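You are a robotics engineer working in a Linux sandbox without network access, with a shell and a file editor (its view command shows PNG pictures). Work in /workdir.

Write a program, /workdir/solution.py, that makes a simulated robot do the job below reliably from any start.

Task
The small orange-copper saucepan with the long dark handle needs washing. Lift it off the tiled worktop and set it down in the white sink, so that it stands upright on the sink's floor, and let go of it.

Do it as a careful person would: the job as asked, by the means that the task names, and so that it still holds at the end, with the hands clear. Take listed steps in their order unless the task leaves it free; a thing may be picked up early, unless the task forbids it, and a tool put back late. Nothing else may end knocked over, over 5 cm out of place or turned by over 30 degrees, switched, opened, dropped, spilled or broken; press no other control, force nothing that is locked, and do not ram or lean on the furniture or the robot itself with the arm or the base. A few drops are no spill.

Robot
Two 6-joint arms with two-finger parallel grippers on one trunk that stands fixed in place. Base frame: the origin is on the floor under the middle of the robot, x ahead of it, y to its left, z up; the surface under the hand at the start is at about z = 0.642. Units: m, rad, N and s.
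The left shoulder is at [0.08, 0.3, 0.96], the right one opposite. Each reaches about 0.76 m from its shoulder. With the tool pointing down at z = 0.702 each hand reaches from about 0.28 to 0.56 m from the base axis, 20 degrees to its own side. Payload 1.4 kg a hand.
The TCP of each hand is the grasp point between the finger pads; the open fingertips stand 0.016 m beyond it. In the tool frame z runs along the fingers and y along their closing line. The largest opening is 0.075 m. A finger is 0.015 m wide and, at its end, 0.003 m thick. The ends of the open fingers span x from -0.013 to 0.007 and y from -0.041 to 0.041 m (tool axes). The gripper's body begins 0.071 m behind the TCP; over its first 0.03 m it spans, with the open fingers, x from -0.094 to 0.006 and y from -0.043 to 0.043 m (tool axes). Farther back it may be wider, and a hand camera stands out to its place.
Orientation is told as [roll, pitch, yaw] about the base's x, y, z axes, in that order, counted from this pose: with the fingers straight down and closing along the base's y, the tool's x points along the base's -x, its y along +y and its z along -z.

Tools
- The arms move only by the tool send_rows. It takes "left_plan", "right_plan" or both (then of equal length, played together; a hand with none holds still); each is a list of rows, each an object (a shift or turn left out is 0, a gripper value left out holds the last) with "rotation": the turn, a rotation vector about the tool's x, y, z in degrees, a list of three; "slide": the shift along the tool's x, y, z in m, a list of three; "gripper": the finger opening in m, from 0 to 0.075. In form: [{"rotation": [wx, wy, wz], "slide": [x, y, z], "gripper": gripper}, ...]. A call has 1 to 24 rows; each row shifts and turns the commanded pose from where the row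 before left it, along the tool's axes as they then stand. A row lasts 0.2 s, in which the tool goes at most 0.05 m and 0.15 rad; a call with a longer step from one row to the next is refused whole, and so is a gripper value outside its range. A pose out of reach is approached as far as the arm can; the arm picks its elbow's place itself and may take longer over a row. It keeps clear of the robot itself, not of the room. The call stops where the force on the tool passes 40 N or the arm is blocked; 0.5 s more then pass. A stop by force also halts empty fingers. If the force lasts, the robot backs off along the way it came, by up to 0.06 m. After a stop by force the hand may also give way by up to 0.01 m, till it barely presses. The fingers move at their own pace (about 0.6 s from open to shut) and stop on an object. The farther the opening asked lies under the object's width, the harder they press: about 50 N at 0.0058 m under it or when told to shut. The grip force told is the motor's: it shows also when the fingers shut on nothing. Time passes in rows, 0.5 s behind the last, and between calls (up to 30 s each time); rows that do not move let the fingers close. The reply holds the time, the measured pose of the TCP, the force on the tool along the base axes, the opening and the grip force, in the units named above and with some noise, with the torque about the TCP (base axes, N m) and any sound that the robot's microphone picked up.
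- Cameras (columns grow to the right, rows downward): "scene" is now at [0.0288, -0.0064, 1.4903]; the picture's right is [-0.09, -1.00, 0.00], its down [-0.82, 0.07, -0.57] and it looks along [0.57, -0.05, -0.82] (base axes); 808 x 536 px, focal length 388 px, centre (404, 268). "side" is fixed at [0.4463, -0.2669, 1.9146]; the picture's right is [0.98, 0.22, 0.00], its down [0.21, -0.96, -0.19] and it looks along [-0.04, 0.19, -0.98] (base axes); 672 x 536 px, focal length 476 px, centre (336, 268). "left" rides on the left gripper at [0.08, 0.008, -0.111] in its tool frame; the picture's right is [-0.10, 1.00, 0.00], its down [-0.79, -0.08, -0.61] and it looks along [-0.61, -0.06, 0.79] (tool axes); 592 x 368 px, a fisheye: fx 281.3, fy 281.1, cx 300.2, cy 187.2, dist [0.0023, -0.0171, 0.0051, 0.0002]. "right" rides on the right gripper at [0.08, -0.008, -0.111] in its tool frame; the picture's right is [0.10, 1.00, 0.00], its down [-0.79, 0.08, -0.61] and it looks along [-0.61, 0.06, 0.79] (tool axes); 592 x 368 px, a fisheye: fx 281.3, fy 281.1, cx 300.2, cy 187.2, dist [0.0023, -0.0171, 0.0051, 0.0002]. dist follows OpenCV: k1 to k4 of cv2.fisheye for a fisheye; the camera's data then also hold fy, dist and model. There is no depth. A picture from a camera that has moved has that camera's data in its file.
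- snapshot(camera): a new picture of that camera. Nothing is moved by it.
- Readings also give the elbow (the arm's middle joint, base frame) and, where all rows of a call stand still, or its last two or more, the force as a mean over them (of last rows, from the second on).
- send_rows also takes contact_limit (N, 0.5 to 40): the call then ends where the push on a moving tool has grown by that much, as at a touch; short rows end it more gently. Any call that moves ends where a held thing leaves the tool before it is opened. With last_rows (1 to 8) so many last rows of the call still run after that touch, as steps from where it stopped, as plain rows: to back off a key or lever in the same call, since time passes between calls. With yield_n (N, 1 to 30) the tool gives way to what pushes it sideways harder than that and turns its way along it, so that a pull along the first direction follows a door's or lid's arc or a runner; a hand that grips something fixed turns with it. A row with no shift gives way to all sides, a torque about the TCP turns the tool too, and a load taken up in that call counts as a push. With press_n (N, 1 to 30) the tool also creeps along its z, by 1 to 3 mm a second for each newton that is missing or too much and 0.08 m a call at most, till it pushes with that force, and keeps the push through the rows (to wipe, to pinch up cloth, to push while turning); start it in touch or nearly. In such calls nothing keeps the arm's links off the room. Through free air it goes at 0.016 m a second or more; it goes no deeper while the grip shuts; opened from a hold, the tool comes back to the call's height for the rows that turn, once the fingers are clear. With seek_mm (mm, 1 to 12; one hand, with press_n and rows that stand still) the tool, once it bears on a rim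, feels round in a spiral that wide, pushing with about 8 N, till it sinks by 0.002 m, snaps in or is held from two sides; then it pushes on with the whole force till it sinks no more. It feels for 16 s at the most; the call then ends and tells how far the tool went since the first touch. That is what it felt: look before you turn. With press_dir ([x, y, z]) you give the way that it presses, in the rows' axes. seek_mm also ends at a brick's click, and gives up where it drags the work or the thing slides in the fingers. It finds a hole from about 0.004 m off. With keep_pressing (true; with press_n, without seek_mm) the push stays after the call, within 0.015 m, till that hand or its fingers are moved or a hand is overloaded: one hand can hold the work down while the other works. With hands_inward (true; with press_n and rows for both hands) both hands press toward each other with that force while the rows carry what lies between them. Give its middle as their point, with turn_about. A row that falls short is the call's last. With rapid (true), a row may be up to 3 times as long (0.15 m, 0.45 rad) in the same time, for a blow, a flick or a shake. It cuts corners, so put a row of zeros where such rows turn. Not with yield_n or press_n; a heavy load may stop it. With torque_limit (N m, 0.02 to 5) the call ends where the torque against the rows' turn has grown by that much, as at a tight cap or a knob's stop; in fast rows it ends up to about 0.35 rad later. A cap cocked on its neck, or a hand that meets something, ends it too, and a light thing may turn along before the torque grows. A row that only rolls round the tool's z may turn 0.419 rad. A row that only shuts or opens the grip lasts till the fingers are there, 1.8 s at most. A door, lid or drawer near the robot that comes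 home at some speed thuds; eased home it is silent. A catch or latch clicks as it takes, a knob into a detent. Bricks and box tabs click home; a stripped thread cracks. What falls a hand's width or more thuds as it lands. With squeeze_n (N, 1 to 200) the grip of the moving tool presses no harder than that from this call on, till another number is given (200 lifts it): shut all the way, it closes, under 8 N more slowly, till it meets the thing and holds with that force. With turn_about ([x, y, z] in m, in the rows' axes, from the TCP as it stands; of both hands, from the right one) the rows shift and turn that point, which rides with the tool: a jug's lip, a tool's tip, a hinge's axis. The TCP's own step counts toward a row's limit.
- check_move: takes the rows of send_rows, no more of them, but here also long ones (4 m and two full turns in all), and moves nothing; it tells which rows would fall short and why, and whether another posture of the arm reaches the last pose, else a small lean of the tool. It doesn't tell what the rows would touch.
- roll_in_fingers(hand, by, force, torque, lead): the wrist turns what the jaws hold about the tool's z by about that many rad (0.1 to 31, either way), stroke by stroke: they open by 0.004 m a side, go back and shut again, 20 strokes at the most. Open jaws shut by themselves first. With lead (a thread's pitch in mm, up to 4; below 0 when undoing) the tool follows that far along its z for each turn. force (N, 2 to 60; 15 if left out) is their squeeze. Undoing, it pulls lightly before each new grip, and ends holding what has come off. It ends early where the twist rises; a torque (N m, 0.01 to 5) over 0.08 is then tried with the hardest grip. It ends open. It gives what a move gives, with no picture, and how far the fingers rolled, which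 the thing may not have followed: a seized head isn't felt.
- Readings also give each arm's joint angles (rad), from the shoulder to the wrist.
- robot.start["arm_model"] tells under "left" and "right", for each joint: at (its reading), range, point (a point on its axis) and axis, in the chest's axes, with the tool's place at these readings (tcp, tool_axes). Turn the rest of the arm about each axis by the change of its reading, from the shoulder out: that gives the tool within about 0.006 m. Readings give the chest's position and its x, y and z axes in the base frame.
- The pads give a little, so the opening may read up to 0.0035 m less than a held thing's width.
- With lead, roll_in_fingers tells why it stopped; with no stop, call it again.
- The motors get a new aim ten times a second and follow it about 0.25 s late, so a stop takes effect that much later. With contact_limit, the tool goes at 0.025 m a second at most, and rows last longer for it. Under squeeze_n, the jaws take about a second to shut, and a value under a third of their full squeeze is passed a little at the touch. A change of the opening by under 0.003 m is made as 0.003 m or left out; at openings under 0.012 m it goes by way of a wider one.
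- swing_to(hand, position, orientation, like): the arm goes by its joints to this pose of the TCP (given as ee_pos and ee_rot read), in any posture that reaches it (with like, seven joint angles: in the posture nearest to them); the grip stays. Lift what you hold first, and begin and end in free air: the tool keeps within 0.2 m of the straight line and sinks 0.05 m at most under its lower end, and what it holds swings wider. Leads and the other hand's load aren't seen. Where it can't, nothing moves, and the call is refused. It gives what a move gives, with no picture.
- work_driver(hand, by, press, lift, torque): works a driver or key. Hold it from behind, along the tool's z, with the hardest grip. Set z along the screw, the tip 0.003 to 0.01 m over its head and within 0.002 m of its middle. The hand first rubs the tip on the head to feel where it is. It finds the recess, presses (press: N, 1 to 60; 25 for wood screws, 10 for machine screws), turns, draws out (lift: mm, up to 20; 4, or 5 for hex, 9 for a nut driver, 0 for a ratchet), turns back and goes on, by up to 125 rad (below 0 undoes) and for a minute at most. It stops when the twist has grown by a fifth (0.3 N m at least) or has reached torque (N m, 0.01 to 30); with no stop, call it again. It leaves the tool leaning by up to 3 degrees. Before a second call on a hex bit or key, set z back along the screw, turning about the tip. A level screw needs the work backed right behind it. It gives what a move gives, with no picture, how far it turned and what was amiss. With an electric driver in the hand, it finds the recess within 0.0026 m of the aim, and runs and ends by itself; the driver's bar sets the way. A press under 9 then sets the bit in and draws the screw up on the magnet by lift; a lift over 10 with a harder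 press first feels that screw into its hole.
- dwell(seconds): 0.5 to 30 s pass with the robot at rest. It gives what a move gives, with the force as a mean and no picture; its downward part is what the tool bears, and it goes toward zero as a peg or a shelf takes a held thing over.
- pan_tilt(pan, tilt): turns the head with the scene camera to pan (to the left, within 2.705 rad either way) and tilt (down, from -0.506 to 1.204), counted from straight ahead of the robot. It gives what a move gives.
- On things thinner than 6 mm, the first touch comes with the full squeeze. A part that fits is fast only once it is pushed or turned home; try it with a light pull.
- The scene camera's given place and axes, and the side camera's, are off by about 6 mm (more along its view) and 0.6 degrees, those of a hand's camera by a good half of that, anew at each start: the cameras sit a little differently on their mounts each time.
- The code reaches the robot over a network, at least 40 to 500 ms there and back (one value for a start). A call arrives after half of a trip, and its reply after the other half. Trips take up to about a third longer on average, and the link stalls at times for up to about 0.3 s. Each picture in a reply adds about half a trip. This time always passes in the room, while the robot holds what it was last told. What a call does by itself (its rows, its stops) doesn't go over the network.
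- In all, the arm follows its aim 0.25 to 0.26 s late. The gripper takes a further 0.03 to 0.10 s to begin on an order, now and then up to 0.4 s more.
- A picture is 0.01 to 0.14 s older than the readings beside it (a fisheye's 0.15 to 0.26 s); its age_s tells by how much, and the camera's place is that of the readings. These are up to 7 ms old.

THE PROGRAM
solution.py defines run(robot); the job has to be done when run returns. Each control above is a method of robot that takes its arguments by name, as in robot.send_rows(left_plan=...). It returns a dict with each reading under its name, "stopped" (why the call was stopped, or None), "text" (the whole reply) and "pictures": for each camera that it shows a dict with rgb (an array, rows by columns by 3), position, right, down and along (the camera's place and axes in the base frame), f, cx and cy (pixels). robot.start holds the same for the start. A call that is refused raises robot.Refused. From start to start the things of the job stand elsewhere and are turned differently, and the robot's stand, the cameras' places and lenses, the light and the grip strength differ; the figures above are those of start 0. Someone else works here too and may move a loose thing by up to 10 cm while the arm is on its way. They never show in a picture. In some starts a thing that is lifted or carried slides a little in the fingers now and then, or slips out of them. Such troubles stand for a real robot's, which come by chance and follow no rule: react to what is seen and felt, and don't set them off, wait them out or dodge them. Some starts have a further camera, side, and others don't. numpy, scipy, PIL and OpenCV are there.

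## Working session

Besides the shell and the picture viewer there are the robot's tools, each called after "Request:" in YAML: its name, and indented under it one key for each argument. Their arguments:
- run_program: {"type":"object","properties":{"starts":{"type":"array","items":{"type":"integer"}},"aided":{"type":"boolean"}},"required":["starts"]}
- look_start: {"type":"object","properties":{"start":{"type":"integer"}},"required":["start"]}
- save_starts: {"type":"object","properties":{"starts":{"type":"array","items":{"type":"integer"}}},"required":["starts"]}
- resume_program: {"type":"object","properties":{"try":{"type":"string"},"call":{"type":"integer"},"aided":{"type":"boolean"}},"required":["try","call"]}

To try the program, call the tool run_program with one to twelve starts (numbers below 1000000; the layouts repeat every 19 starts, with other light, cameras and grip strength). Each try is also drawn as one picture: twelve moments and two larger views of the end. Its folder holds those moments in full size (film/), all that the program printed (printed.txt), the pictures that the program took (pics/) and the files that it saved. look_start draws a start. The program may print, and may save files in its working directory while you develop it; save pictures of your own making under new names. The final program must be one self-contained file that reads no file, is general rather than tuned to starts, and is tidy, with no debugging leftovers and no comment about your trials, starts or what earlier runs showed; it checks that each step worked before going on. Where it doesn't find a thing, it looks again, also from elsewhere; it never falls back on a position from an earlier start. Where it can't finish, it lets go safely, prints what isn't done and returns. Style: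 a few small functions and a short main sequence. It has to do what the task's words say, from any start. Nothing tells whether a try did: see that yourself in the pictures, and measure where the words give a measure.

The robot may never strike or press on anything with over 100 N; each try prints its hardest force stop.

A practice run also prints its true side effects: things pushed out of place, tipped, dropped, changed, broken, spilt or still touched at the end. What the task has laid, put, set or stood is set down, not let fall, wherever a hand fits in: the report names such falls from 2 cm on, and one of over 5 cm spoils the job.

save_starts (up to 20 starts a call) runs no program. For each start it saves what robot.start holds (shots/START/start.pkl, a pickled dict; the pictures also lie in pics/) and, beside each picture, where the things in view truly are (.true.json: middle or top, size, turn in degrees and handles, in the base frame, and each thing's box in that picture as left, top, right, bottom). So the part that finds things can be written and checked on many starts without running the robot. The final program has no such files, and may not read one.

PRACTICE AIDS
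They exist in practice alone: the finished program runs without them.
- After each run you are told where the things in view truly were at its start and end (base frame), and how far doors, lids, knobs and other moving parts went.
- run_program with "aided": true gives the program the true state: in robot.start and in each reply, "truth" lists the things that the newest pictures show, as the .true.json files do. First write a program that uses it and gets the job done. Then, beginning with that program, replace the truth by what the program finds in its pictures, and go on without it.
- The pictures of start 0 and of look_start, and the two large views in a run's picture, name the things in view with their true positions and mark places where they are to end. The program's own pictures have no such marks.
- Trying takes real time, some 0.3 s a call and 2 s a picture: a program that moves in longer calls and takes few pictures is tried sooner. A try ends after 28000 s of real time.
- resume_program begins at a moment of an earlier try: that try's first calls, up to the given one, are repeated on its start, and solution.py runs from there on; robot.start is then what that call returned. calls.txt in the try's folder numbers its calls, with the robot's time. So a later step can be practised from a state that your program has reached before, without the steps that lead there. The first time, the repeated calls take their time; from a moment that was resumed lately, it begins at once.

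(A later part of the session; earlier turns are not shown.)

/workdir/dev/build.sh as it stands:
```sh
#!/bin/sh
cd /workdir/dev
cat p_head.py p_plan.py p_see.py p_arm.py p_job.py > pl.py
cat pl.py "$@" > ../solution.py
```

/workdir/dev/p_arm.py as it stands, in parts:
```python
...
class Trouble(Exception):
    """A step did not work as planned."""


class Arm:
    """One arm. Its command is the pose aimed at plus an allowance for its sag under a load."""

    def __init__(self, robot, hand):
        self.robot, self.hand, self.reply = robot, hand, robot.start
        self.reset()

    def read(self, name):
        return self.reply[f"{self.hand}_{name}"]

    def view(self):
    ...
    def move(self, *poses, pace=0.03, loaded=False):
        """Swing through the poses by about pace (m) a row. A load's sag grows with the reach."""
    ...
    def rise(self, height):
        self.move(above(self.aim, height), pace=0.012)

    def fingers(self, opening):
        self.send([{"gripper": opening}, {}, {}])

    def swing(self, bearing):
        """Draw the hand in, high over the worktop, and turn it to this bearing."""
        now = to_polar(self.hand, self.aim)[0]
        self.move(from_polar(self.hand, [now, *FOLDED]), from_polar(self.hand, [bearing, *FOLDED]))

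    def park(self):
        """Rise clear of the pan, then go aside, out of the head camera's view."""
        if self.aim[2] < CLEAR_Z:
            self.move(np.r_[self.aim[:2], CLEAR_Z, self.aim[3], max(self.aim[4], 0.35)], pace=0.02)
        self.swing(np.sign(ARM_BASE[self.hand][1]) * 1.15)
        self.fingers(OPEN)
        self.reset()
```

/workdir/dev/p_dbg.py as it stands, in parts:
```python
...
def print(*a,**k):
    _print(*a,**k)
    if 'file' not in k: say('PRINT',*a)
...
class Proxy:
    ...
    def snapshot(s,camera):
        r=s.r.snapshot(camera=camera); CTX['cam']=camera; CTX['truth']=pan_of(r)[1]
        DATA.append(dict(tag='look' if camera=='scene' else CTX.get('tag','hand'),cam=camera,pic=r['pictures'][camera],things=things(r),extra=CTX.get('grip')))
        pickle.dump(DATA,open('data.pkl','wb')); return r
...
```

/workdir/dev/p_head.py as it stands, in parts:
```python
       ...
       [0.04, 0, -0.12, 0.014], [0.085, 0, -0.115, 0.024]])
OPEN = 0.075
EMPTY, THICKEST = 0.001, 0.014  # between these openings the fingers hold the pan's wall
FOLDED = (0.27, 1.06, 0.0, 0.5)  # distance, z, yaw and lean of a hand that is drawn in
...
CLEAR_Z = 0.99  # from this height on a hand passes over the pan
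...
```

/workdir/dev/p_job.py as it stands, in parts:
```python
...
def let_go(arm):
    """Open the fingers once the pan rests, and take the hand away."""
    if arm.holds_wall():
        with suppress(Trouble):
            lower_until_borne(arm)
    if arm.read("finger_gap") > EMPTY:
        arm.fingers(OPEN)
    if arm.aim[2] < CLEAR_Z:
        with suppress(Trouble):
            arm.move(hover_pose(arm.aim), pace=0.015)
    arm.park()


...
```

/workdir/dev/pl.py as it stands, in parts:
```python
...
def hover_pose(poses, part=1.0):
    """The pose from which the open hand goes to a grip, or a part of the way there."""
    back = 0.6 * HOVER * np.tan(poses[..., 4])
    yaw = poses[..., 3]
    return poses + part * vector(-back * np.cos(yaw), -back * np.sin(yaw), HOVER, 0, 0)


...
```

Request:
resume_program:
  try: "030_start311"
  call: 29
  aided: true

```text
start 311: the program ran to its end; ended at 69 s after 2 calls; force stops 0; side effects: milk pan is still touched; picture: runs/032_start311/film.png
truly, at the start (base frame, m): small copper saucepan middle [0.548, 0.159, 0.915], turned -27.0 degrees; kitchen sink inside top [0.518, -0.35, 0.642], turned -90.0 degrees; toaster browning dial middle [0.542, 0.37, 0.898], turned to 100.0 degrees (shut 0.0, open 250.0); odds and ends drawer middle [0.473, 0.339, 0.68], slid to 0.0 (shut 0.0, open 0.328); toaster cancel button middle [0.545, 0.43, 0.898], slid to -0.0 (shut 0.0, open 0.002); toaster lever middle [0.651, 0.4, 0.986], slid to -0.0 (shut 0.0, open 0.076); toaster middle [0.682, 0.4, 0.955], turned -90.0 degrees; second hot tap middle [0.795, -0.26, 0.976], turned to 0.0 degrees (shut 0.0, open 85.0); second tap spout middle [0.717, -0.35, 1.142], turned to 0.0 degrees (shut 0.0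, open 60.0); second cold tap middle [0.795, -0.44, 0.976], turned to 0.0 degrees (shut 0.0, open 85.0); plug middle [0.792, -0.096, 0.885], turned -90.0 degrees
truly, at the end (base frame, m): small copper saucepan middle [0.511, -0.285, 0.698], turned -132.0 degrees; kitchen sink inside top [0.518, -0.35, 0.642], turned -90.0 degrees; plug middle [0.792, -0.096, 0.885], turned -90.0 degrees; second hot tap middle [0.795, -0.26, 0.976], turned to 0.0 degrees (shut 0.0, open 85.0); toaster cancel button middle [0.545, 0.43, 0.898], slid to -0.0 (shut 0.0, open 0.002); toaster browning dial middle [0.542, 0.37, 0.898], turned to 100.0 degrees (shut 0.0, open 250.0); sink cupboard left door middle [0.318, -0.12, 0.343], turned to 0.0 degrees (shut 0.0, open 100.0)
truly, parts that move: toaster browning dial turns from 0 (shut) to 250 (open) degrees: 100 at the start, 100 to 100 on the way, 100 at the end; odds and ends drawer slides from 0 (shut) to 328 (open) mm: 0 at the start, 0 to 0 on the way, 0 at the end; toaster cancel button slides from 0 (shut) to 2 (open) mm: -0 at the start, -0 to -0 on the way, -0 at the end; toaster lever slides from 0 (shut) to 76 (open) mm: -0 at the start, -0 to -0 on the way, -0 at the end; second hot tap turns from 0 (shut) to 85 (open) degrees: 0 at the start, 0 to 0 on the way, 0 at the end; second tap spout turns from 0 (shut) to 60 (open) degrees: 0 at the start, 0 to 0 on the way, 0 at the end; second cold tap turns from 0 (shut) to 85 (open) degrees: 0 at the start, 0 to 0 on the way, 0 at the end; sink cupboard left door turns from 0 (shut) to 100 (open) degrees: 0 at the start, 0 to 0 on the way, 0 at the end
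time_s: 68.2
left_ee_pos: [0.1709, 0.5449, 1.0601]
left_ee_rot: [0.007, -0.501, 1.139]
left_contact_force: [-0.4, 0.7, 1.0]
left_mean force: [0.17, 0.68, 0.32]
left_moment: [0.02, 0.02, -0.05]
left_finger_gap: 0.075
left_gripper_force: 0.0
left_joint angles: [-1.143, -0.26, 0.0, 1.761, 1.141, 1.576, -0.002]
left_elbow: [0.0401, 0.2559, 1.215]
right_ee_pos: [0.5981, -0.159, 0.6809]
right_ee_rot: [0.044, -0.749, -0.381]
right_contact_force: [-8.5, -2.3, 7.8]
right_mean force: [-8.72, -2.42, 7.67]
right_moment: [0.6, 0.48, -0.02]
right_finger_gap: 0.0067
right_gripper_force: 59.5
right_joint angles: [0.342, 1.159, 0.0, 1.412, -0.063, 2.0, 0.562]
right_elbow: [0.307, -0.2122, 1.0663]
right joints allow a turn about the tool's z of: [1.396, -2.618]
chest position: [-0.0001, -0.0001, 0.96]
chest axes: [[1.0, 0.0, 0.0002], [0.0, 1.0, 0.0], [-0.0002, 0.0, 1.0]]
head pan, tilt: [0.0, 0.948]
[([0.511, -0.285, 0.698], -132.0, 0, [[0.447, -0.355, 0.734]])]
[ 0.598 -0.159  0.681 -0.381  0.749] reach 0.15338545880595322
[0.044, 0.08, 0.089, 0.104, 0.083, 0.056, 0.056, 0.114, 0.123, 0.105, 0.071, 0.062, 0.078, 0.057]
[([0.511, -0.285, 0.698], -132.0, 0, [[0.447, -0.355, 0.734]])]
[([0.511, -0.285, 0.698], -132.0, 0, [[0.447, -0.355, 0.734]])]
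```

Request:
resume_program:
  try: "030_start311"
  call: 30
  aided: true

```text
start 311: the program ran to its end; ended at 71 s after 2 calls; force stops 1, the hardest at 40 N; side effects: milk pan does not stay where it was left; picture: runs/033_start311/film.png
truly, at the start (base frame, m): small copper saucepan middle [0.548, 0.159, 0.915], turned -27.0 degrees; kitchen sink inside top [0.518, -0.35, 0.642], turned -90.0 degrees; toaster browning dial middle [0.542, 0.37, 0.898], turned to 100.0 degrees (shut 0.0, open 250.0); odds and ends drawer middle [0.473, 0.339, 0.68], slid to 0.0 (shut 0.0, open 0.328); toaster cancel button middle [0.545, 0.43, 0.898], slid to -0.0 (shut 0.0, open 0.002); toaster lever middle [0.651, 0.4, 0.986], slid to -0.0 (shut 0.0, open 0.076); toaster middle [0.682, 0.4, 0.955], turned -90.0 degrees; second hot tap middle [0.795, -0.26, 0.976], turned to 0.0 degrees (shut 0.0, open 85.0); second tap spout middle [0.717, -0.35, 1.142], turned to 0.0 degrees (shut 0.0, open 60.0); second cold tap middle [0.795, -0.44, 0.976], turned to 0.0 degrees (shut 0.0, open 85.0); plug middle [0.792, -0.096, 0.885], turned -90.0 degrees
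truly, at the end (base frame, m): small copper saucepan middle [0.511, -0.285, 0.697], turned -132.0 degrees; kitchen sink inside top [0.518, -0.35, 0.642], turned -90.0 degrees; plug middle [0.792, -0.096, 0.885], turned -90.0 degrees; second hot tap middle [0.795, -0.26, 0.976], turned to 0.0 degrees (shut 0.0, open 85.0); toaster cancel button middle [0.545, 0.43, 0.898], slid to -0.0 (shut 0.0, open 0.002); toaster browning dial middle [0.542, 0.37, 0.898], turned to 100.0 degrees (shut 0.0, open 250.0); sink cupboard left door middle [0.318, -0.12, 0.343], turned to 0.0 degrees (shut 0.0, open 100.0)
truly, parts that move: toaster browning dial turns from 0 (shut) to 250 (open) degrees: 100 at the start, 100 to 100 on the way, 100 at the end; odds and ends drawer slides from 0 (shut) to 328 (open) mm: 0 at the start, 0 to 0 on the way, 0 at the end; toaster cancel button slides from 0 (shut) to 2 (open) mm: -0 at the start, -0 to -0 on the way, -0 at the end; toaster lever slides from 0 (shut) to 76 (open) mm: -0 at the start, -0 to -0 on the way, -0 at the end; second hot tap turns from 0 (shut) to 85 (open) degrees: 0 at the start, 0 to 0 on the way, 0 at the end; second tap spout turns from 0 (shut) to 60 (open) degrees: 0 at the start, 0 to 0 on the way, 0 at the end; second cold tap turns from 0 (shut) to 85 (open) degrees: 0 at the start, 0 to 0 on the way, 0 at the end; sink cupboard left door turns from 0 (shut) to 100 (open) degrees: 0 at the start, 0 to 0 on the way, 0 at the end
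time_s: 69.9
left_ee_pos: [0.171, 0.5449, 1.0601]
left_ee_rot: [0.007, -0.499, 1.139]
left_contact_force: [-0.6, 0.1, 0.3]
left_mean force: [0.2, 0.63, 0.33]
left_moment: [0.03, 0.01, -0.02]
left_finger_gap: 0.075
left_gripper_force: 0.0
left_joint angles: [-1.141, -0.26, 0.0, 1.761, 1.141, 1.576, -0.002]
left_elbow: [0.0401, 0.2559, 1.215]
right_ee_pos: [0.602, -0.163, 0.6786]
right_ee_rot: [0.017, -0.78, -0.363]
right_contact_force: [0.2, 0.3, -0.1]
right_mean force: [-6.06, -1.83, 5.06]
right_moment: [-0.02, 0.04, 0.03]
right_finger_gap: 0.075
right_gripper_force: 0.1
right_joint angles: [0.344, 1.173, 0.0, 1.407, -0.094, 2.03, 0.541]
right_elbow: [0.308, -0.2112, 1.0623]
right joints allow a turn about the tool's z of: [1.396, -2.618]
chest position: [0.0001, -0.0001, 0.96]
chest axes: [[1.0, 0.0, 0.0], [0.0, 1.0, 0.0], [0.0, 0.0, 1.0]]
head pan, tilt: [0.0, 0.948]
stops so far: 1, t
[([0.511, -0.285, 0.697], -132.0, 0, [[0.447, -0.355, 0.734]])]
[ 0.602 -0.163  0.679 -0.363  0.78 ] reach 0.16031365199698966
[0.048, 0.083, 0.084, 0.101, 0.081, 0.059, 0.059, 0.109, 0.12, 0.103, 0.074, 0.066, 0.083, 0.063]
[([0.511, -0.285, 0.697], -132.0, 0, [[0.447, -0.355, 0.734]])]
[([0.511, -0.285, 0.697], -132.0, 0, [[0.447, -0.355, 0.734]])]
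```

```bash
cd /workdir; cat > dev/p_probe3.py <<'EOF'


def run(robot):
    def show(tag, r):
        t = r.get("truth"); t = t["things"] if isinstance(t, dict) else t
        print(tag, r["right_ee_pos"], r["right_ee_rot"], r["right_contact_force"], r["right_finger_gap"], r["right_gripper_force"], (r["stopped"] or "")[:60],
              [(x['centre'], x['yaw'], x['tilt']) for x in t or [] if 'saucepan' in x['name']])
    show("start", robot.snapshot(camera="right"))
    for g in (0.015, 0.025, 0.035, 0.045, 0.055, 0.065, 0.075):
        r = robot.send_rows(right_plan=[{"gripper": g}, {}, {}])
        show(g, r)
        robot.snapshot(camera="right")
EOF
cd dev; ./build.sh p_probe3.py
```

```text
(no output)
```

Request:
resume_program:
  try: "030_start311"
  call: 29
  aided: true

```text
start 311: the program crashed; ended at 69 s after 1 calls; force stops 0; side effects: milk pan is still touched; picture: runs/034_start311/film.png
truly, at the start (base frame, m): small copper saucepan middle [0.548, 0.159, 0.915], turned -27.0 degrees; kitchen sink inside top [0.518, -0.35, 0.642], turned -90.0 degrees; toaster browning dial middle [0.542, 0.37, 0.898], turned to 100.0 degrees (shut 0.0, open 250.0); odds and ends drawer middle [0.473, 0.339, 0.68], slid to 0.0 (shut 0.0, open 0.328); toaster cancel button middle [0.545, 0.43, 0.898], slid to -0.0 (shut 0.0, open 0.002); toaster lever middle [0.651, 0.4, 0.986], slid to -0.0 (shut 0.0, open 0.076); toaster middle [0.682, 0.4, 0.955], turned -90.0 degrees; second hot tap middle [0.795, -0.26, 0.976], turned to 0.0 degrees (shut 0.0, open 85.0); second tap spout middle [0.717, -0.35, 1.142], turned to 0.0 degrees (shut 0.0, open 60.0); second cold tap middle [0.795, -0.44, 0.976], turned to 0.0 degrees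 (shut 0.0, open 85.0); plug middle [0.792, -0.096, 0.885], turned -90.0 degrees
truly, at the end (base frame, m): small copper saucepan middle [0.511, -0.285, 0.698], turned -132.0 degrees; kitchen sink inside top [0.518, -0.35, 0.642], turned -90.0 degrees; plug middle [0.792, -0.096, 0.885], turned -90.0 degrees; second hot tap middle [0.795, -0.26, 0.976], turned to 0.0 degrees (shut 0.0, open 85.0); toaster cancel button middle [0.545, 0.43, 0.898], slid to -0.0 (shut 0.0, open 0.002); toaster browning dial middle [0.542, 0.37, 0.898], turned to 100.0 degrees (shut 0.0, open 250.0); sink cupboard left door middle [0.318, -0.12, 0.343], turned to 0.0 degrees (shut 0.0, open 100.0)
truly, parts that move: toaster browning dial turns from 0 (shut) to 250 (open) degrees: 100 at the start, 100 to 100 on the way, 100 at the end; odds and ends drawer slides from 0 (shut) to 328 (open) mm: 0 at the start, 0 to 0 on the way, 0 at the end; toaster cancel button slides from 0 (shut) to 2 (open) mm: -0 at the start, -0 to -0 on the way, -0 at the end; toaster lever slides from 0 (shut) to 76 (open) mm: -0 at the start, -0 to -0 on the way, -0 at the end; second hot tap turns from 0 (shut) to 85 (open) degrees: 0 at the start, 0 to 0 on the way, 0 at the end; second tap spout turns from 0 (shut) to 60 (open) degrees: 0 at the start, 0 to 0 on the way, 0 at the end; second cold tap turns from 0 (shut) to 85 (open) degrees: 0 at the start, 0 to 0 on the way, 0 at the end; sink cupboard left door turns from 0 (shut) to 100 (open) degrees: 0 at the start, 0 to 0 on the way, 0 at the end
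Traceback (most recent call last):
  File "solution.py", line 735, in run
    show("start", robot.snapshot(camera="right"))
    ~~~~^^^^^^^^^^^^^^^^^^^^^^^^^^^^^^^^^^^^^^^^^
  File "solution.py", line 733, in show
    print(tag, r["right_ee_pos"], r["right_ee_rot"], r["right_contact_force"], r["right_finger_gap"], r["right_gripper_force"], (r["stopped"] or "")[:60],
               ~^^^^^^^^^^^^^^^^
KeyError: 'right_ee_pos'
```

```bash
cd /workdir; cat > dev/p_probe3.py <<'EOF'


def run(robot):
    def show(tag, r):
        t = robot.snapshot(camera="right").get("truth"); t = t["things"] if isinstance(t, dict) else t
        print(tag, r["right_ee_pos"], r["right_ee_rot"], r["right_contact_force"], r["right_finger_gap"], r["right_gripper_force"], (r["stopped"] or "")[:60],
              [(x['centre'], x['yaw'], x['tilt']) for x in t or [] if 'saucepan' in x['name']])
    show("start", robot.start)
    for g in (0.015, 0.025, 0.035, 0.045, 0.055, 0.065, 0.075):
        show(g, robot.send_rows(right_plan=[{"gripper": g}, {}, {}]))
EOF
cd dev; ./build.sh p_probe3.py
```

```text
(no output)
```

Request:
resume_program:
  try: "030_start311"
  call: 29
  aided: true

```text
start 311: the program ran to its end; ended at 82 s after 15 calls; force stops 0; side effects: milk pan does not stay where it was left; picture: runs/035_start311/film.png
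truly, at the start (base frame, m): small copper saucepan middle [0.548, 0.159, 0.915], turned -27.0 degrees; kitchen sink inside top [0.518, -0.35, 0.642], turned -90.0 degrees; toaster browning dial middle [0.542, 0.37, 0.898], turned to 100.0 degrees (shut 0.0, open 250.0); odds and ends drawer middle [0.473, 0.339, 0.68], slid to 0.0 (shut 0.0, open 0.328); toaster cancel button middle [0.545, 0.43, 0.898], slid to -0.0 (shut 0.0, open 0.002); toaster lever middle [0.651, 0.4, 0.986], slid to -0.0 (shut 0.0, open 0.076); toaster middle [0.682, 0.4, 0.955], turned -90.0 degrees; second hot tap middle [0.795, -0.26, 0.976], turned to 0.0 degrees (shut 0.0, open 85.0); second tap spout middle [0.717, -0.35, 1.142], turned to 0.0 degrees (shut 0.0, open 60.0); second cold tap middle [0.795, -0.44, 0.976], turned to 0.0 degrees (shut 0.0, open 85.0); plug middle [0.792, -0.096, 0.885], turned -90.0 degrees
truly, at the end (base frame, m): small copper saucepan middle [0.511, -0.285, 0.697], turned -132.0 degrees; kitchen sink inside top [0.518, -0.35, 0.642], turned -90.0 degrees; plug middle [0.792, -0.096, 0.885], turned -90.0 degrees; second hot tap middle [0.795, -0.26, 0.976], turned to 0.0 degrees (shut 0.0, open 85.0); toaster cancel button middle [0.545, 0.43, 0.898], slid to -0.0 (shut 0.0, open 0.002); toaster browning dial middle [0.542, 0.37, 0.898], turned to 100.0 degrees (shut 0.0, open 250.0); sink cupboard left door middle [0.318, -0.12, 0.343], turned to 0.0 degrees (shut 0.0, open 100.0); second cold tap middle [0.795, -0.44, 0.976], turned to 0.0 degrees (shut 0.0, open 85.0)
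truly, parts that move: toaster browning dial turns from 0 (shut) to 250 (open) degrees: 100 at the start, 100 to 100 on the way, 100 at the end; odds and ends drawer slides from 0 (shut) to 328 (open) mm: 0 at the start, 0 to 0 on the way, 0 at the end; toaster cancel button slides from 0 (shut) to 2 (open) mm: -0 at the start, -0 to -0 on the way, -0 at the end; toaster lever slides from 0 (shut) to 76 (open) mm: -0 at the start, -0 to -0 on the way, -0 at the end; second hot tap turns from 0 (shut) to 85 (open) degrees: 0 at the start, 0 to 0 on the way, 0 at the end; second tap spout turns from 0 (shut) to 60 (open) degrees: 0 at the start, 0 to 0 on the way, 0 at the end; second cold tap turns from 0 (shut) to 85 (open) degrees: 0 at the start, 0 to 0 on the way, 0 at the end; sink cupboard left door turns from 0 (shut) to 100 (open) degrees: 0 at the start, 0 to 0 on the way, 0 at the end
start [0.5981, -0.159, 0.6809] [0.044, -0.749, -0.381] [-8.5, -2.3, 7.8] 0.0067 59.5  [([0.511, -0.285, 0.698], -132.0, 0)]
0.015 [0.603, -0.1614, 0.6809] [0.033, -0.78, -0.372] [-5.8, -2.0, 4.3] 0.0146 0.0  [([0.511, -0.285, 0.697], -132.0, 0)]
0.025 [0.6034, -0.1624, 0.6794] [0.028, -0.785, -0.368] [-4.4, -1.3, 3.6] 0.0246 0.0  [([0.511, -0.285, 0.697], -132.0, 0)]
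0.035 [0.6047, -0.1623, 0.6794] [0.024, -0.787, -0.366] [0.2, 0.0, 1.0] 0.0347 0.0  [([0.511, -0.285, 0.697], -132.0, 0)]
0.045 [0.6046, -0.1623, 0.6792] [0.023, -0.787, -0.365] [-3.3, -0.6, 2.1] 0.0445 0.0  [([0.511, -0.285, 0.697], -132.0, 0)]
0.055 [0.6046, -0.1623, 0.6791] [0.023, -0.787, -0.367] [-3.3, -1.1, 2.3] 0.0546 0.0  [([0.511, -0.285, 0.697], -132.0, 0)]
0.065 [0.6047, -0.1622, 0.6791] [0.023, -0.787, -0.367] [-3.1, -1.0, 2.1] 0.0647 0.0  [([0.511, -0.285, 0.697], -132.0, 0)]
0.075 [0.6047, -0.1622, 0.6791] [0.025, -0.787, -0.367] [-3.0, -0.5, 2.4] 0.0745 0.0  [([0.511, -0.285, 0.697], -132.0, 0)]
```

```bash
cd /workdir; ls runs/035_start311/pics; python3 - <<'EOF'
from PIL import Image
import glob
fs=sorted(glob.glob('/workdir/runs/035_start311/pics/*_right.png'))[-8:]
print(fs)
ims=[Image.open(f).convert('RGB') for f in [fs[0],fs[1],fs[3],fs[7]]]
W,H=ims[0].size
s=Image.new('RGB',(2*W,2*H))
for i,im in enumerate(ims): s.paste(im,((i%2)*W,(i//2)*H))
s.save('/workdir/dev/s311b.png')
EOF
```

```text
041_right.json
041_right.png
043_right.json
043_right.png
045_right.json
045_right.png
048_right.json
048_right.png
050_right.json
050_right.png
053_right.json
053_right.png
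055_right.json
055_right.png
057_right.json
057_right.png
['/workdir/runs/035_start311/pics/041_right.png', '/workdir/runs/035_start311/pics/043_right.png', '/workdir/runs/035_start311/pics/045_right.png', '/workdir/runs/035_start311/pics/048_right.png', '/workdir/runs/035_start311/pics/050_right.png', '/workdir/runs/035_start311/pics/053_right.png', '/workdir/runs/035_start311/pics/055_right.png', '/workdir/runs/035_start311/pics/057_right.png']
```

View /workdir/dev/s311b.png

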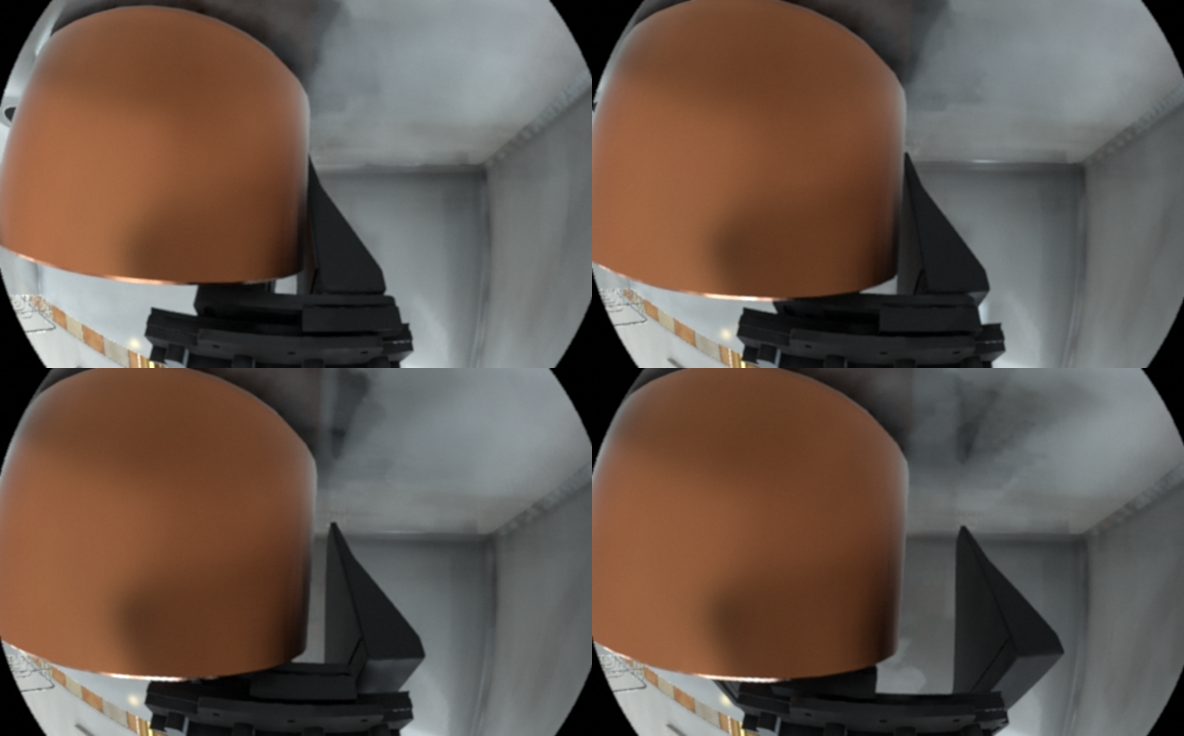

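```bash
cd /workdir; cat runs/030_start312/printed.txt; awk '{printf "%s:%s:%s  ", $1,$2,substr($4,1,4)} END {print ""}' runs/030_start312/calls.txt; cat runs/028_start206/printed.txt; cat runs/029_start206/printed.txt | head -30
```

```text
Starting afresh: the pan is not where it was.
Starting afresh: the pan slid in the fingers.
Starting afresh: the pan slid in the fingers.
Starting afresh: the pan slid in the fingers.
Starting afresh: stopped in row 2 (right hand): the arm was blocked; the commanded pose is now the measured one.
The saucepan stands upright in the sink.
1:1.7:send  2:4.8:send  3:6.2:send  4:8.1:send  5:12.1:send  6:13.5:send  7:14.8:pan_  8:15.1:snap  9:26.4:pan_  10:26.6:snap  11:32.5:send  12:36.0:send  13:36.2:snap  14:38.9:send  15:44.5:send  16:45.6:send  17:47.0:send  18:48.2:pan_  19:48.5:snap  20:54.1:send  21:57.1:send  22:57.4:snap  23:59.5:send  24:59.7:snap  25:63.2:send  26:63.5:snap  27:65.9:send  28:67.8:send  29:69.0:send  30:70.4:send  31:70.7:snap  32:73.0:send  33:74.8:send  34:76.5:send  35:81.9:send  36:83.2:send  37:84.5:pan_  38:84.7:snap  39:90.0:send  40:92.2:send  41:92.4:snap  42:94.6:send  43:94.8:snap  44:98.1:send  45:98.3:snap  46:100.5:send  47:102.3:send  48:103.5:send  49:104.8:send  50:105.0:snap  51:107.8:send  52:108.7:send  53:109.7:send  54:111.5:send  55:113.6:send  56:118.0:send  57:119.3:send  58:120.6:pan_  59:120.8:snap  60:126.8:send  61:130.0:send  62:130.2:snap  63:132.2:send  64:132.4:snap  65:135.8:send  66:136.0:snap  67:138.7:send  68:140.6:send  69:141.8:send  70:143.2:send  71:144.2:send  72:145.2:send  73:145.5:snap  74:147.9:send  75:148.9:send  76:149.9:send  77:150.9:send  78:151.8:send  79:153.6:send  80:155.8:send  81:161.3:send  82:162.7:send  83:163.9:pan_  84:164.2:snap  85:170.2:send  86:172.1:send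  87:172.4:snap  88:174.6:send  89:174.9:snap  90:178.4:send  91:178.7:snap  92:181.3:send  93:183.3:send  94:184.4:send  95:185.8:send  96:186.9:send  97:187.2:snap  98:191.6:send  99:193.2:send  100:194.1:send  101:195.1:send  102:196.1:send  103:197.8:send  104:200.0:send  105:200.9:send  106:204.9:send  107:206.2:send  108:207.5:pan_  109:207.7:snap  110:217.0:send  111:219.8:send  112:220.1:snap  113:222.4:send  114:222.6:snap  115:226.0:send  116:226.3:snap  117:228.4:send  118:230.2:send  119:231.5:send  120:233.1:send  121:234.4:send  122:236.1:send  123:237.1:send  124:238.0:send  125:239.8:send  126:242.1:send  127:247.7:send  128:250.1:send  129:251.4:send  130:252.7:pan_  131:252.9:snap  132:260.7:send  133:261.7:send  134:264.3:send  135:264.5:snap  136:266.9:send  137:267.1:snap  138:270.9:send  139:271.2:snap  140:273.2:send  141:275.0:send  142:276.1:send  143:277.7:send  144:279.0:send  145:280.2:send  146:280.4:snap  147:286.4:send  148:288.3:send  149:289.3:send  150:290.2:send  151:291.2:send  152:293.0:send  153:295.3:send  154:298.2:send  155:303.8:send  156:305.2:send  157:306.4:pan_  158:306.7:snap  
Starting afresh: the pan is not where it was.
Starting afresh: stopped in row 21 (left hand): the arm was blocked; the commanded pose is now the measured one.
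The saucepan stands upright in the sink.
time_s: 102.3
left_ee_pos: [0.5607, -0.038, 0.6893]
left_ee_rot: [-0.156, -0.793, -0.173]
left_contact_force: [0.7, -0.5, -2.1]
left_moment: [0.76, 0.09, 0.06]
left_finger_gap: 0.0081
left_gripper_force: 54.7
left_joint angles: [0.616, 1.225, 0.0, 1.279, -0.155, 1.733, 0.311]
left_elbow: [0.279, 0.145, 1.049]
right_ee_pos: [0.1672, -0.5458, 1.0616]
right_ee_rot: [-0.007, -0.503, -1.148]
right_contact_force: [0.8, 0.4, 0.1]
right_moment: [-0.01, 0.04, -0.04]
right_finger_gap: 0.0751
right_gripper_force: 0.0
right_joint angles: [-1.157, -0.264, 0.0, 1.758, 1.145, 1.573, -0.007]
right_elbow: [0.0401, -0.2561, 1.2149]
left joints allow a turn about the tool's z of: [2.443, -1.571]
chest position
[([0.517, -0.171, 0.716], -103.0, 8)]
[ 0.561 -0.038  0.689 -0.173  0.793] reach 0.10468605028654565
[ 0.509 -0.05   0.878  0.042] 0.133
[0.435 0.007 0.892 0.042] 0.068
[0.384 0.047 0.939 0.042] 0.054
[0.333 0.087 0.986 0.042] 0.084
[0.564 0.002 0.7   0.012] 0.11
[0.544 0.014 0.742 0.024] 0.086
[0.558 0.013 0.792 0.028] 0.083
[ 0.55  -0.077  0.7    0.012] 0.144
[ 0.528 -0.081  0.742  0.024] 0.154
```

View /workdir/runs/030_start312/film.png

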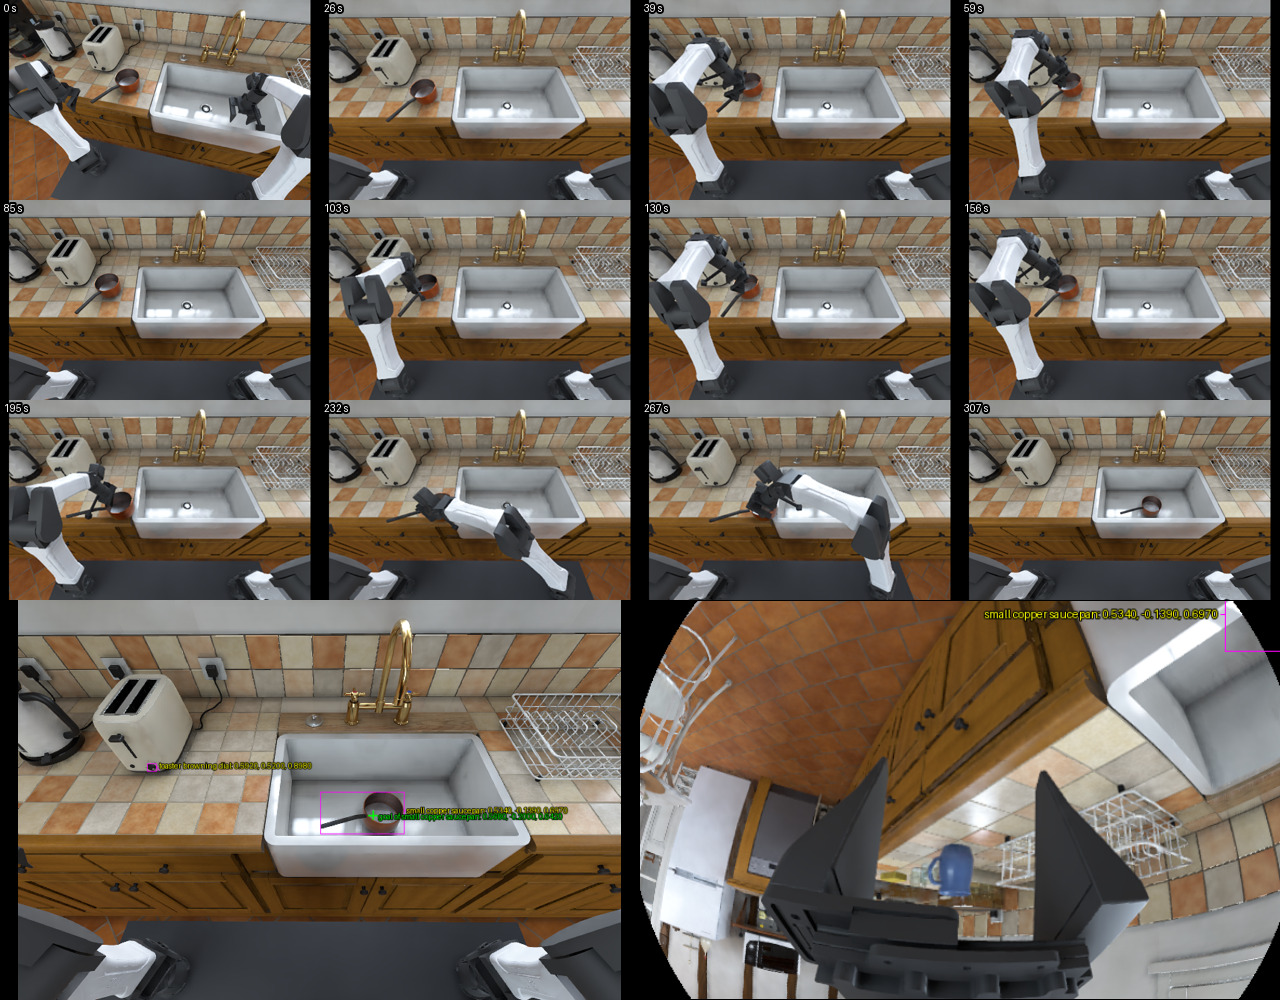

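```bash
cd /workdir; ls runs/030_start312/pics/*.png | xargs -n1 basename | tr '\n' ' '; python3 - <<'EOF'
from PIL import Image, ImageDraw
import glob,os
fs=[f for f in sorted(glob.glob('/workdir/runs/030_start312/pics/*.png')) if ('left' in f or 'right' in f) and not os.path.basename(f).startswith('000')]
ims=[Image.open(f).convert('RGB').resize((296,184)) for f in fs]
s=Image.new('RGB',(4*296,((len(ims)+4)//4)*184))
pos=0
for i,(f,im) in enumerate(zip(fs,ims)):
    ImageDraw.Draw(im).text((4,4),os.path.basename(f),fill='yellow')
    j=i if i==0 else i+3
    s.paste(im,((j%4)*296,(j//4)*184))
s.save('/workdir/dev/s312.png')
EOF
cat > dev/p_probe4.py <<'EOF'


def run(robot):
    r = robot.start
    print({k: v for k, v in r.items() if k.startswith("right") or k in ("stopped", "time_s")})
    t = robot.snapshot(camera="right").get("truth"); t = t["things"] if isinstance(t, dict) else t
    print([(x['centre'], x['yaw'], x['tilt']) for x in t or [] if 'saucepan' in x['name']])
EOF
cd dev; ./build.sh p_probe4.py
```

```text
000_left.png 000_right.png 000_scene.png 000_side.png 010_scene.png 013_scene.png 017_left.png 025_scene.png 029_left.png 032_left.png 034_left.png 040_left.png 049_scene.png 053_left.png 055_left.png 058_left.png 064_left.png 075_scene.png 079_left.png 081_left.png 083_left.png 091_left.png 104_scene.png 107_left.png 110_left.png 112_left.png 119_left.png 133_scene.png 137_right.png 139_right.png 141_right.png 158_scene.png 162_right.png 165_right.png 167_right.png 174_right.png 188_scene.png 
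```

View /workdir/dev/s312.png

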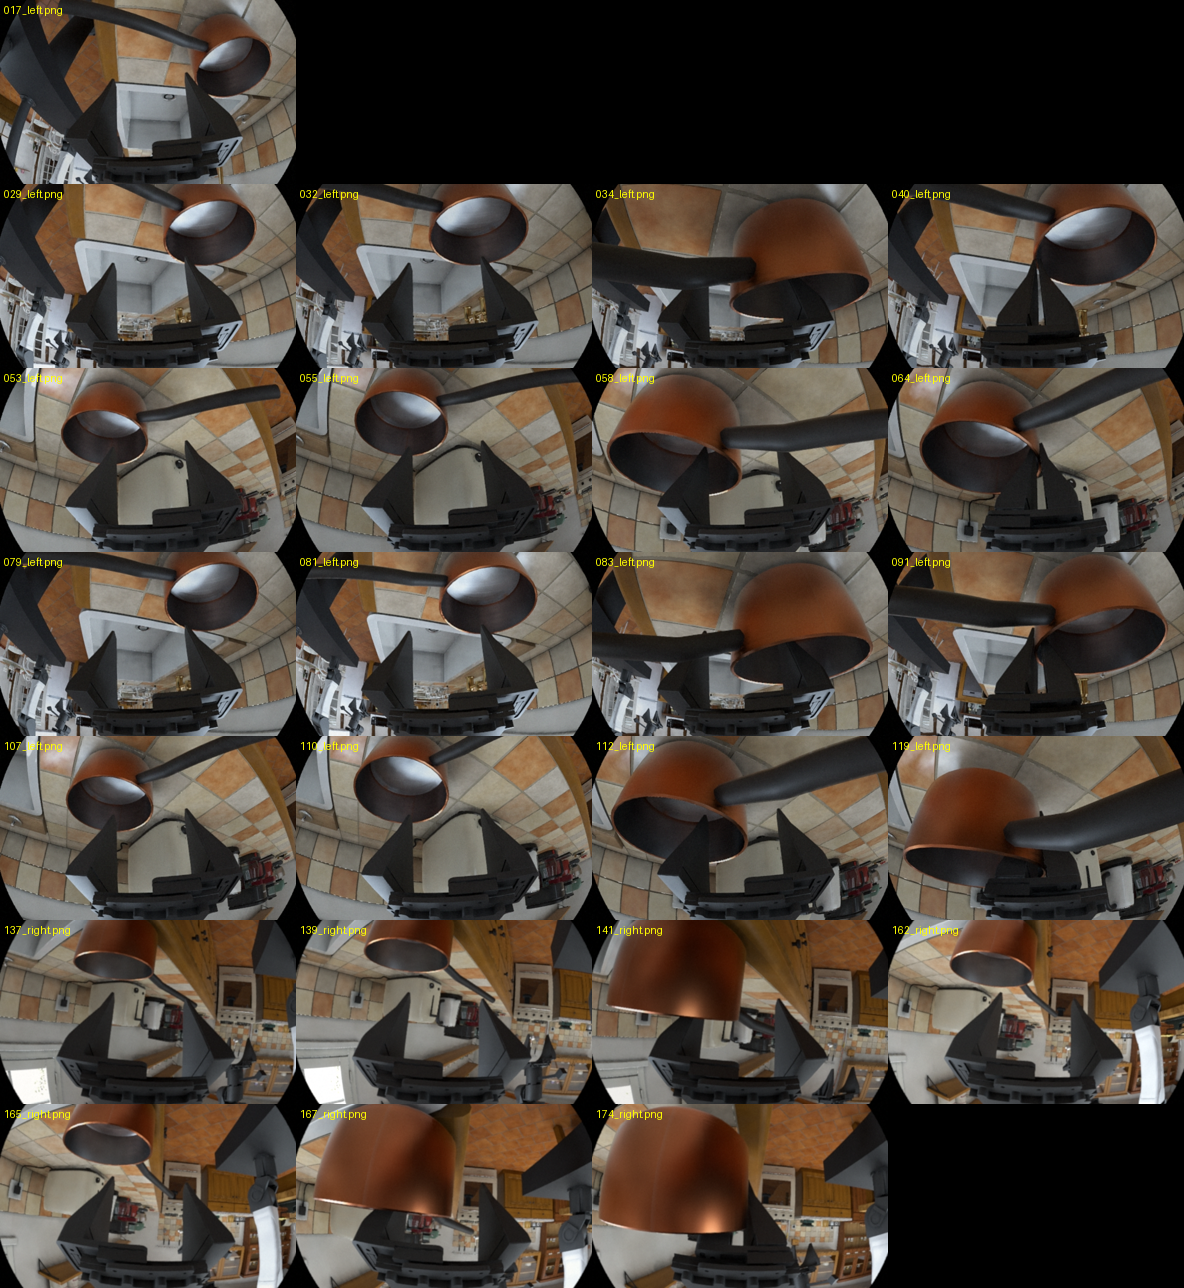

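Request:
resume_program:
  try: "030_start312"
  call: 121
  aided: true

```text
start 312: the program ran to its end; ended at 235 s after 1 calls; force stops 0; side effects: milk pan is still touched; picture: runs/036_start312/film.png
truly, at the start (base frame, m): small copper saucepan middle [0.446, 0.359, 0.915], turned 157.0 degrees; kitchen sink inside top [0.568, -0.2, 0.642], turned -90.0 degrees; toaster browning dial middle [0.592, 0.52, 0.898], turned to 100.0 degrees (shut 0.0, open 250.0); odds and ends drawer middle [0.523, 0.489, 0.68], slid to 0.0 (shut 0.0, open 0.328); toaster lever middle [0.701, 0.55, 0.986], slid to -0.0 (shut 0.0, open 0.076); kettle switch middle [0.623, 0.863, 0.898], turned to 0.0 degrees (shut 0.0, open 14.0)
truly, at the end (base frame, m): small copper saucepan middle [0.388, 0.29, 0.928], turned 117.0 degrees; kitchen sink inside top [0.568, -0.2, 0.642], turned -90.0 degrees; toaster browning dial middle [0.592, 0.52, 0.898], turned to 100.0 degrees (shut 0.0, open 250.0); odds and ends drawer middle [0.523, 0.489, 0.68], slid to 0.0 (shut 0.0, open 0.328); toaster lever middle [0.701, 0.55, 0.986], slid to -0.0 (shut 0.0, open 0.076)
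truly, parts that move: toaster browning dial turns from 0 (shut) to 250 (open) degrees: 100 at the start, 100 to 100 on the way, 100 at the end; odds and ends drawer slides from 0 (shut) to 328 (open) mm: 0 at the start, 0 to 0 on the way, 0 at the end; toaster lever slides from 0 (shut) to 76 (open) mm: -0 at the start, -0 to -0 on the way, -0 at the end; kettle switch turns from 0 (shut) to 14 (open) degrees: 0 at the start, 0 to 0 on the way, 0 at the end; second tap spout turns from 0 (shut) to 60 (open) degrees: 0 at the start, 0 to 0 on the way, 0 at the end; second cold tap turns from 0 (shut) to 85 (open) degrees: 0 at the start, 0 to 0 on the way, 0 at the end
{'stopped': None, 'time_s': 234.4, 'right_ee_pos': [0.3703, 0.2548, 0.9407], 'right_ee_rot': [-0.007, -0.843, 0.979], 'right_contact_force': [8.6, 15.8, -5.3], 'right_moment': [0.03, 0.45, 0.1], 'right_finger_gap': 0.0075, 'right_gripper_force': 56.2, 'right_joint angles': [1.077, 0.948, 0.0, 0.787, 0.567, 1.651, 0.065], 'right_elbow': [0.1711, -0.0939, 1.1141], "right joints allow a turn about the tool's z of": [1.92, -2.094]}
[([0.388, 0.29, 0.928], 117.0, 5)]
```

```bash
cd /workdir/dev; cp p_arm.py p_arm_v3.bak; cp p_job.py p_job_v3.bak; cp p_head.py p_head_v3.bak
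python3 - <<'EOF'
import re
def sub(f,a,b):
    s=open(f).read(); assert s.count(a)==1,(f,a,s.count(a)); open(f,'w').write(s.replace(a,b))
sub('p_head.py',"OPEN = 0.075\n","AJAR, OPEN = 0.022, 0.075\n")
sub('p_arm.py','''    """A step did not work as planned."""

''','''    """A step did not work as planned."""


def persistent(step):
    """Where the arm is stopped in this step, it goes on from there, twice at the most."""
    def tries(arm):
        for _ in range(2):
            with suppress(Trouble):
                return step(arm)
        return step(arm)
    return tries

''')
sub('p_arm.py','''    def swing(self, bearing):''','''    @persistent
    def release(self):
        """Ease the fingers off the pan's wall and the hand off its rim before opening wide."""
        if EMPTY < self.read("finger_gap") < AJAR + 0.003:
            self.fingers(AJAR)
            self.rise(0.02)
        if self.read("finger_gap") > EMPTY:
            self.fingers(OPEN)

    def swing(self, bearing):''')
sub('p_arm.py','''    def park(self):''','''    @persistent
    def park(self):''')
sub('p_job.py','''    if arm.read("finger_gap") > EMPTY:
        arm.fingers(OPEN)
    if arm.aim[2] < CLEAR_Z:
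        with suppress(Trouble):
            arm.move(hover_pose(arm.aim), pace=0.015)
''','''    arm.release()
    if arm.aim[2] < CLEAR_Z:
        with suppress(Trouble):
            arm.move(hover_pose(arm.aim, 0.8), pace=0.015)
''')
EOF
cat > p_probe5.py <<'EOF'


def run(robot):
    arm = Arm(robot, "right")
    send = Arm.send
    def logged(self, rows):
        try: return send(self, rows)
        finally:
            r = self.reply
            t = robot.snapshot(camera="right").get("truth"); t = t["things"] if isinstance(t, dict) else t
            print(len(rows), r["right_ee_pos"], r["right_contact_force"], r["right_finger_gap"], (r["stopped"] or "")[:60],
                  [(x['centre'], x['yaw'], x['tilt']) for x in t or [] if 'saucepan' in x['name']])
    Arm.send = logged
    let_go(arm)
EOF
./build.sh p_probe5.py; sed -n '/^def pinch/,/^def take_hold/p' p_job.py
```

```text
def pinch(arm):
    """Shut the fingers on the pan's wall; if the rim jams them at their roots, grip higher."""
    arm.fingers(0)
    if arm.read("finger_gap") > THICKEST:
        arm.fingers(OPEN)
        arm.rise(0.02)
        arm.fingers(0)
    if not arm.holds_wall():
        raise Trouble("the fingers missed the pan's wall")


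def take_hold(arm, grip, pan):
```

Request:
resume_program:
  try: "030_start311"
  call: 29
  aided: true

```text
start 311: the program ran to its end; ended at 90 s after 18 calls; force stops 0; side effects: none; picture: runs/037_start311/film.png
truly, at the start (base frame, m): small copper saucepan middle [0.548, 0.159, 0.915], turned -27.0 degrees; kitchen sink inside top [0.518, -0.35, 0.642], turned -90.0 degrees; toaster browning dial middle [0.542, 0.37, 0.898], turned to 100.0 degrees (shut 0.0, open 250.0); odds and ends drawer middle [0.473, 0.339, 0.68], slid to 0.0 (shut 0.0, open 0.328); toaster cancel button middle [0.545, 0.43, 0.898], slid to -0.0 (shut 0.0, open 0.002); toaster lever middle [0.651, 0.4, 0.986], slid to -0.0 (shut 0.0, open 0.076); toaster middle [0.682, 0.4, 0.955], turned -90.0 degrees; second hot tap middle [0.795, -0.26, 0.976], turned to 0.0 degrees (shut 0.0, open 85.0); second tap spout middle [0.717, -0.35, 1.142], turned to 0.0 degrees (shut 0.0, open 60.0); second cold tap middle [0.795, -0.44, 0.976], turned to 0.0 degrees (shut 0.0, open 85.0); plug middle [0.792, -0.096, 0.885], turned -90.0 degrees
truly, at the end (base frame, m): small copper saucepan middle [0.517, -0.282, 0.697], turned -133.0 degrees; kitchen sink inside top [0.518, -0.35, 0.642], turned -90.0 degrees; toaster cancel button middle [0.545, 0.43, 0.898], slid to -0.0 (shut 0.0, open 0.002); toaster browning dial middle [0.542, 0.37, 0.898], turned to 100.0 degrees (shut 0.0, open 250.0)
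truly, parts that move: toaster browning dial turns from 0 (shut) to 250 (open) degrees: 100 at the start, 100 to 100 on the way, 100 at the end; odds and ends drawer slides from 0 (shut) to 328 (open) mm: 0 at the start, 0 to 0 on the way, 0 at the end; toaster cancel button slides from 0 (shut) to 2 (open) mm: -0 at the start, -0 to -0 on the way, -0 at the end; toaster lever slides from 0 (shut) to 76 (open) mm: -0 at the start, -0 to -0 on the way, -0 at the end; second hot tap turns from 0 (shut) to 85 (open) degrees: 0 at the start, 0 to 0 on the way, 0 at the end; second tap spout turns from 0 (shut) to 60 (open) degrees: 0 at the start, 0 to 0 on the way, 0 at the end; second cold tap turns from 0 (shut) to 85 (open) degrees: 0 at the start, 0 to 0 on the way, 0 at the end; sink cupboard left door turns from 0 (shut) to 100 (open) degrees: 0 at the start, 0 to 0 on the way, 0 at the end
2 [0.6016, -0.1567, 0.6813] [-8.2, -3.3, 6.3] 0.0067  [([0.513, -0.283, 0.7], -133.0, 1)]
1 [0.605, -0.1571, 0.681] [-10.8, -3.5, 9.1] 0.0067  [([0.516, -0.282, 0.7], -133.0, 1)]
3 [0.6076, -0.1615, 0.6787] [-5.5, -1.6, 5.1] 0.0216  [([0.517, -0.282, 0.697], -133.0, 0)]
2 [0.6049, -0.1629, 0.6802] [10.0, 3.3, -5.4] 0.0216  [([0.517, -0.282, 0.697], -133.0, 0)]
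3 [0.6006, -0.1652, 0.6782] [1.2, -0.2, -1.0] 0.075  [([0.517, -0.282, 0.697], -133.0, 0)]
6 [0.5626, -0.1477, 0.7542] [7.1, 2.8, -4.0] 0.075  [([0.517, -0.282, 0.697], -133.0, 0)]
12 [0.5565, -0.1384, 0.972] [-3.3, -1.6, -3.0] 0.075  [([0.517, -0.282, 0.697], -133.0, 0)]
24 [0.1689, -0.5399, 1.0572] [1.6, 0.6, -0.8] 0.075  [([0.517, -0.282, 0.697], -133.0, 0)]
3 [0.1686, -0.54, 1.0571] [2.6, -0.1, 0.9] 0.075  [([0.517, -0.282, 0.697], -133.0, 0)]
```

Request:
resume_program:
  try: "030_start311"
  call: 30
  aided: true

```text
start 311: the program ran to its end; ended at 85 s after 10 calls; force stops 1, the hardest at 40 N; side effects: none; picture: runs/038_start311/film.png
truly, at the start (base frame, m): small copper saucepan middle [0.548, 0.159, 0.915], turned -27.0 degrees; kitchen sink inside top [0.518, -0.35, 0.642], turned -90.0 degrees; toaster browning dial middle [0.542, 0.37, 0.898], turned to 100.0 degrees (shut 0.0, open 250.0); odds and ends drawer middle [0.473, 0.339, 0.68], slid to 0.0 (shut 0.0, open 0.328); toaster cancel button middle [0.545, 0.43, 0.898], slid to -0.0 (shut 0.0, open 0.002); toaster lever middle [0.651, 0.4, 0.986], slid to -0.0 (shut 0.0, open 0.076); toaster middle [0.682, 0.4, 0.955], turned -90.0 degrees; second hot tap middle [0.795, -0.26, 0.976], turned to 0.0 degrees (shut 0.0, open 85.0); second tap spout middle [0.717, -0.35, 1.142], turned to 0.0 degrees (shut 0.0, open 60.0); second cold tap middle [0.795, -0.44, 0.976], turned to 0.0 degrees (shut 0.0, open 85.0); plug middle [0.792, -0.096, 0.885], turned -90.0 degrees
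truly, at the end (base frame, m): small copper saucepan middle [0.511, -0.285, 0.697], turned -132.0 degrees; kitchen sink inside top [0.518, -0.35, 0.642], turned -90.0 degrees; toaster cancel button middle [0.545, 0.43, 0.898], slid to -0.0 (shut 0.0, open 0.002); toaster browning dial middle [0.542, 0.37, 0.898], turned to 100.0 degrees (shut 0.0, open 250.0)
truly, parts that move: toaster browning dial turns from 0 (shut) to 250 (open) degrees: 100 at the start, 100 to 100 on the way, 100 at the end; odds and ends drawer slides from 0 (shut) to 328 (open) mm: 0 at the start, 0 to 0 on the way, 0 at the end; toaster cancel button slides from 0 (shut) to 2 (open) mm: -0 at the start, -0 to -0 on the way, -0 at the end; toaster lever slides from 0 (shut) to 76 (open) mm: -0 at the start, -0 to -0 on the way, -0 at the end; second hot tap turns from 0 (shut) to 85 (open) degrees: 0 at the start, 0 to 0 on the way, 0 at the end; second tap spout turns from 0 (shut) to 60 (open) degrees: 0 at the start, 0 to 0 on the way, 0 at the end; second cold tap turns from 0 (shut) to 85 (open) degrees: 0 at the start, 0 to 0 on the way, 0 at the end; sink cupboard left door turns from 0 (shut) to 100 (open) degrees: 0 at the start, 0 to 0 on the way, 0 at the end
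3 [0.602, -0.163, 0.6786] [-0.2, -0.2, -0.2] 0.075  [([0.511, -0.285, 0.697], -132.0, 0)]
6 [0.5623, -0.1475, 0.7492] [2.7, 0.9, -3.6] 0.075  [([0.511, -0.285, 0.697], -132.0, 0)]
12 [0.5609, -0.1482, 0.9827] [-2.1, -2.1, -2.9] 0.075  [([0.511, -0.285, 0.697], -132.0, 0)]
23 [0.172, -0.5463, 1.0586] [0.8, 0.9, -1.5] 0.075  [([0.511, -0.285, 0.697], -132.0, 0)]
3 [0.1719, -0.5464, 1.0585] [-0.1, -0.1, -0.6] 0.075  [([0.511, -0.285, 0.697], -132.0, 0)]
```

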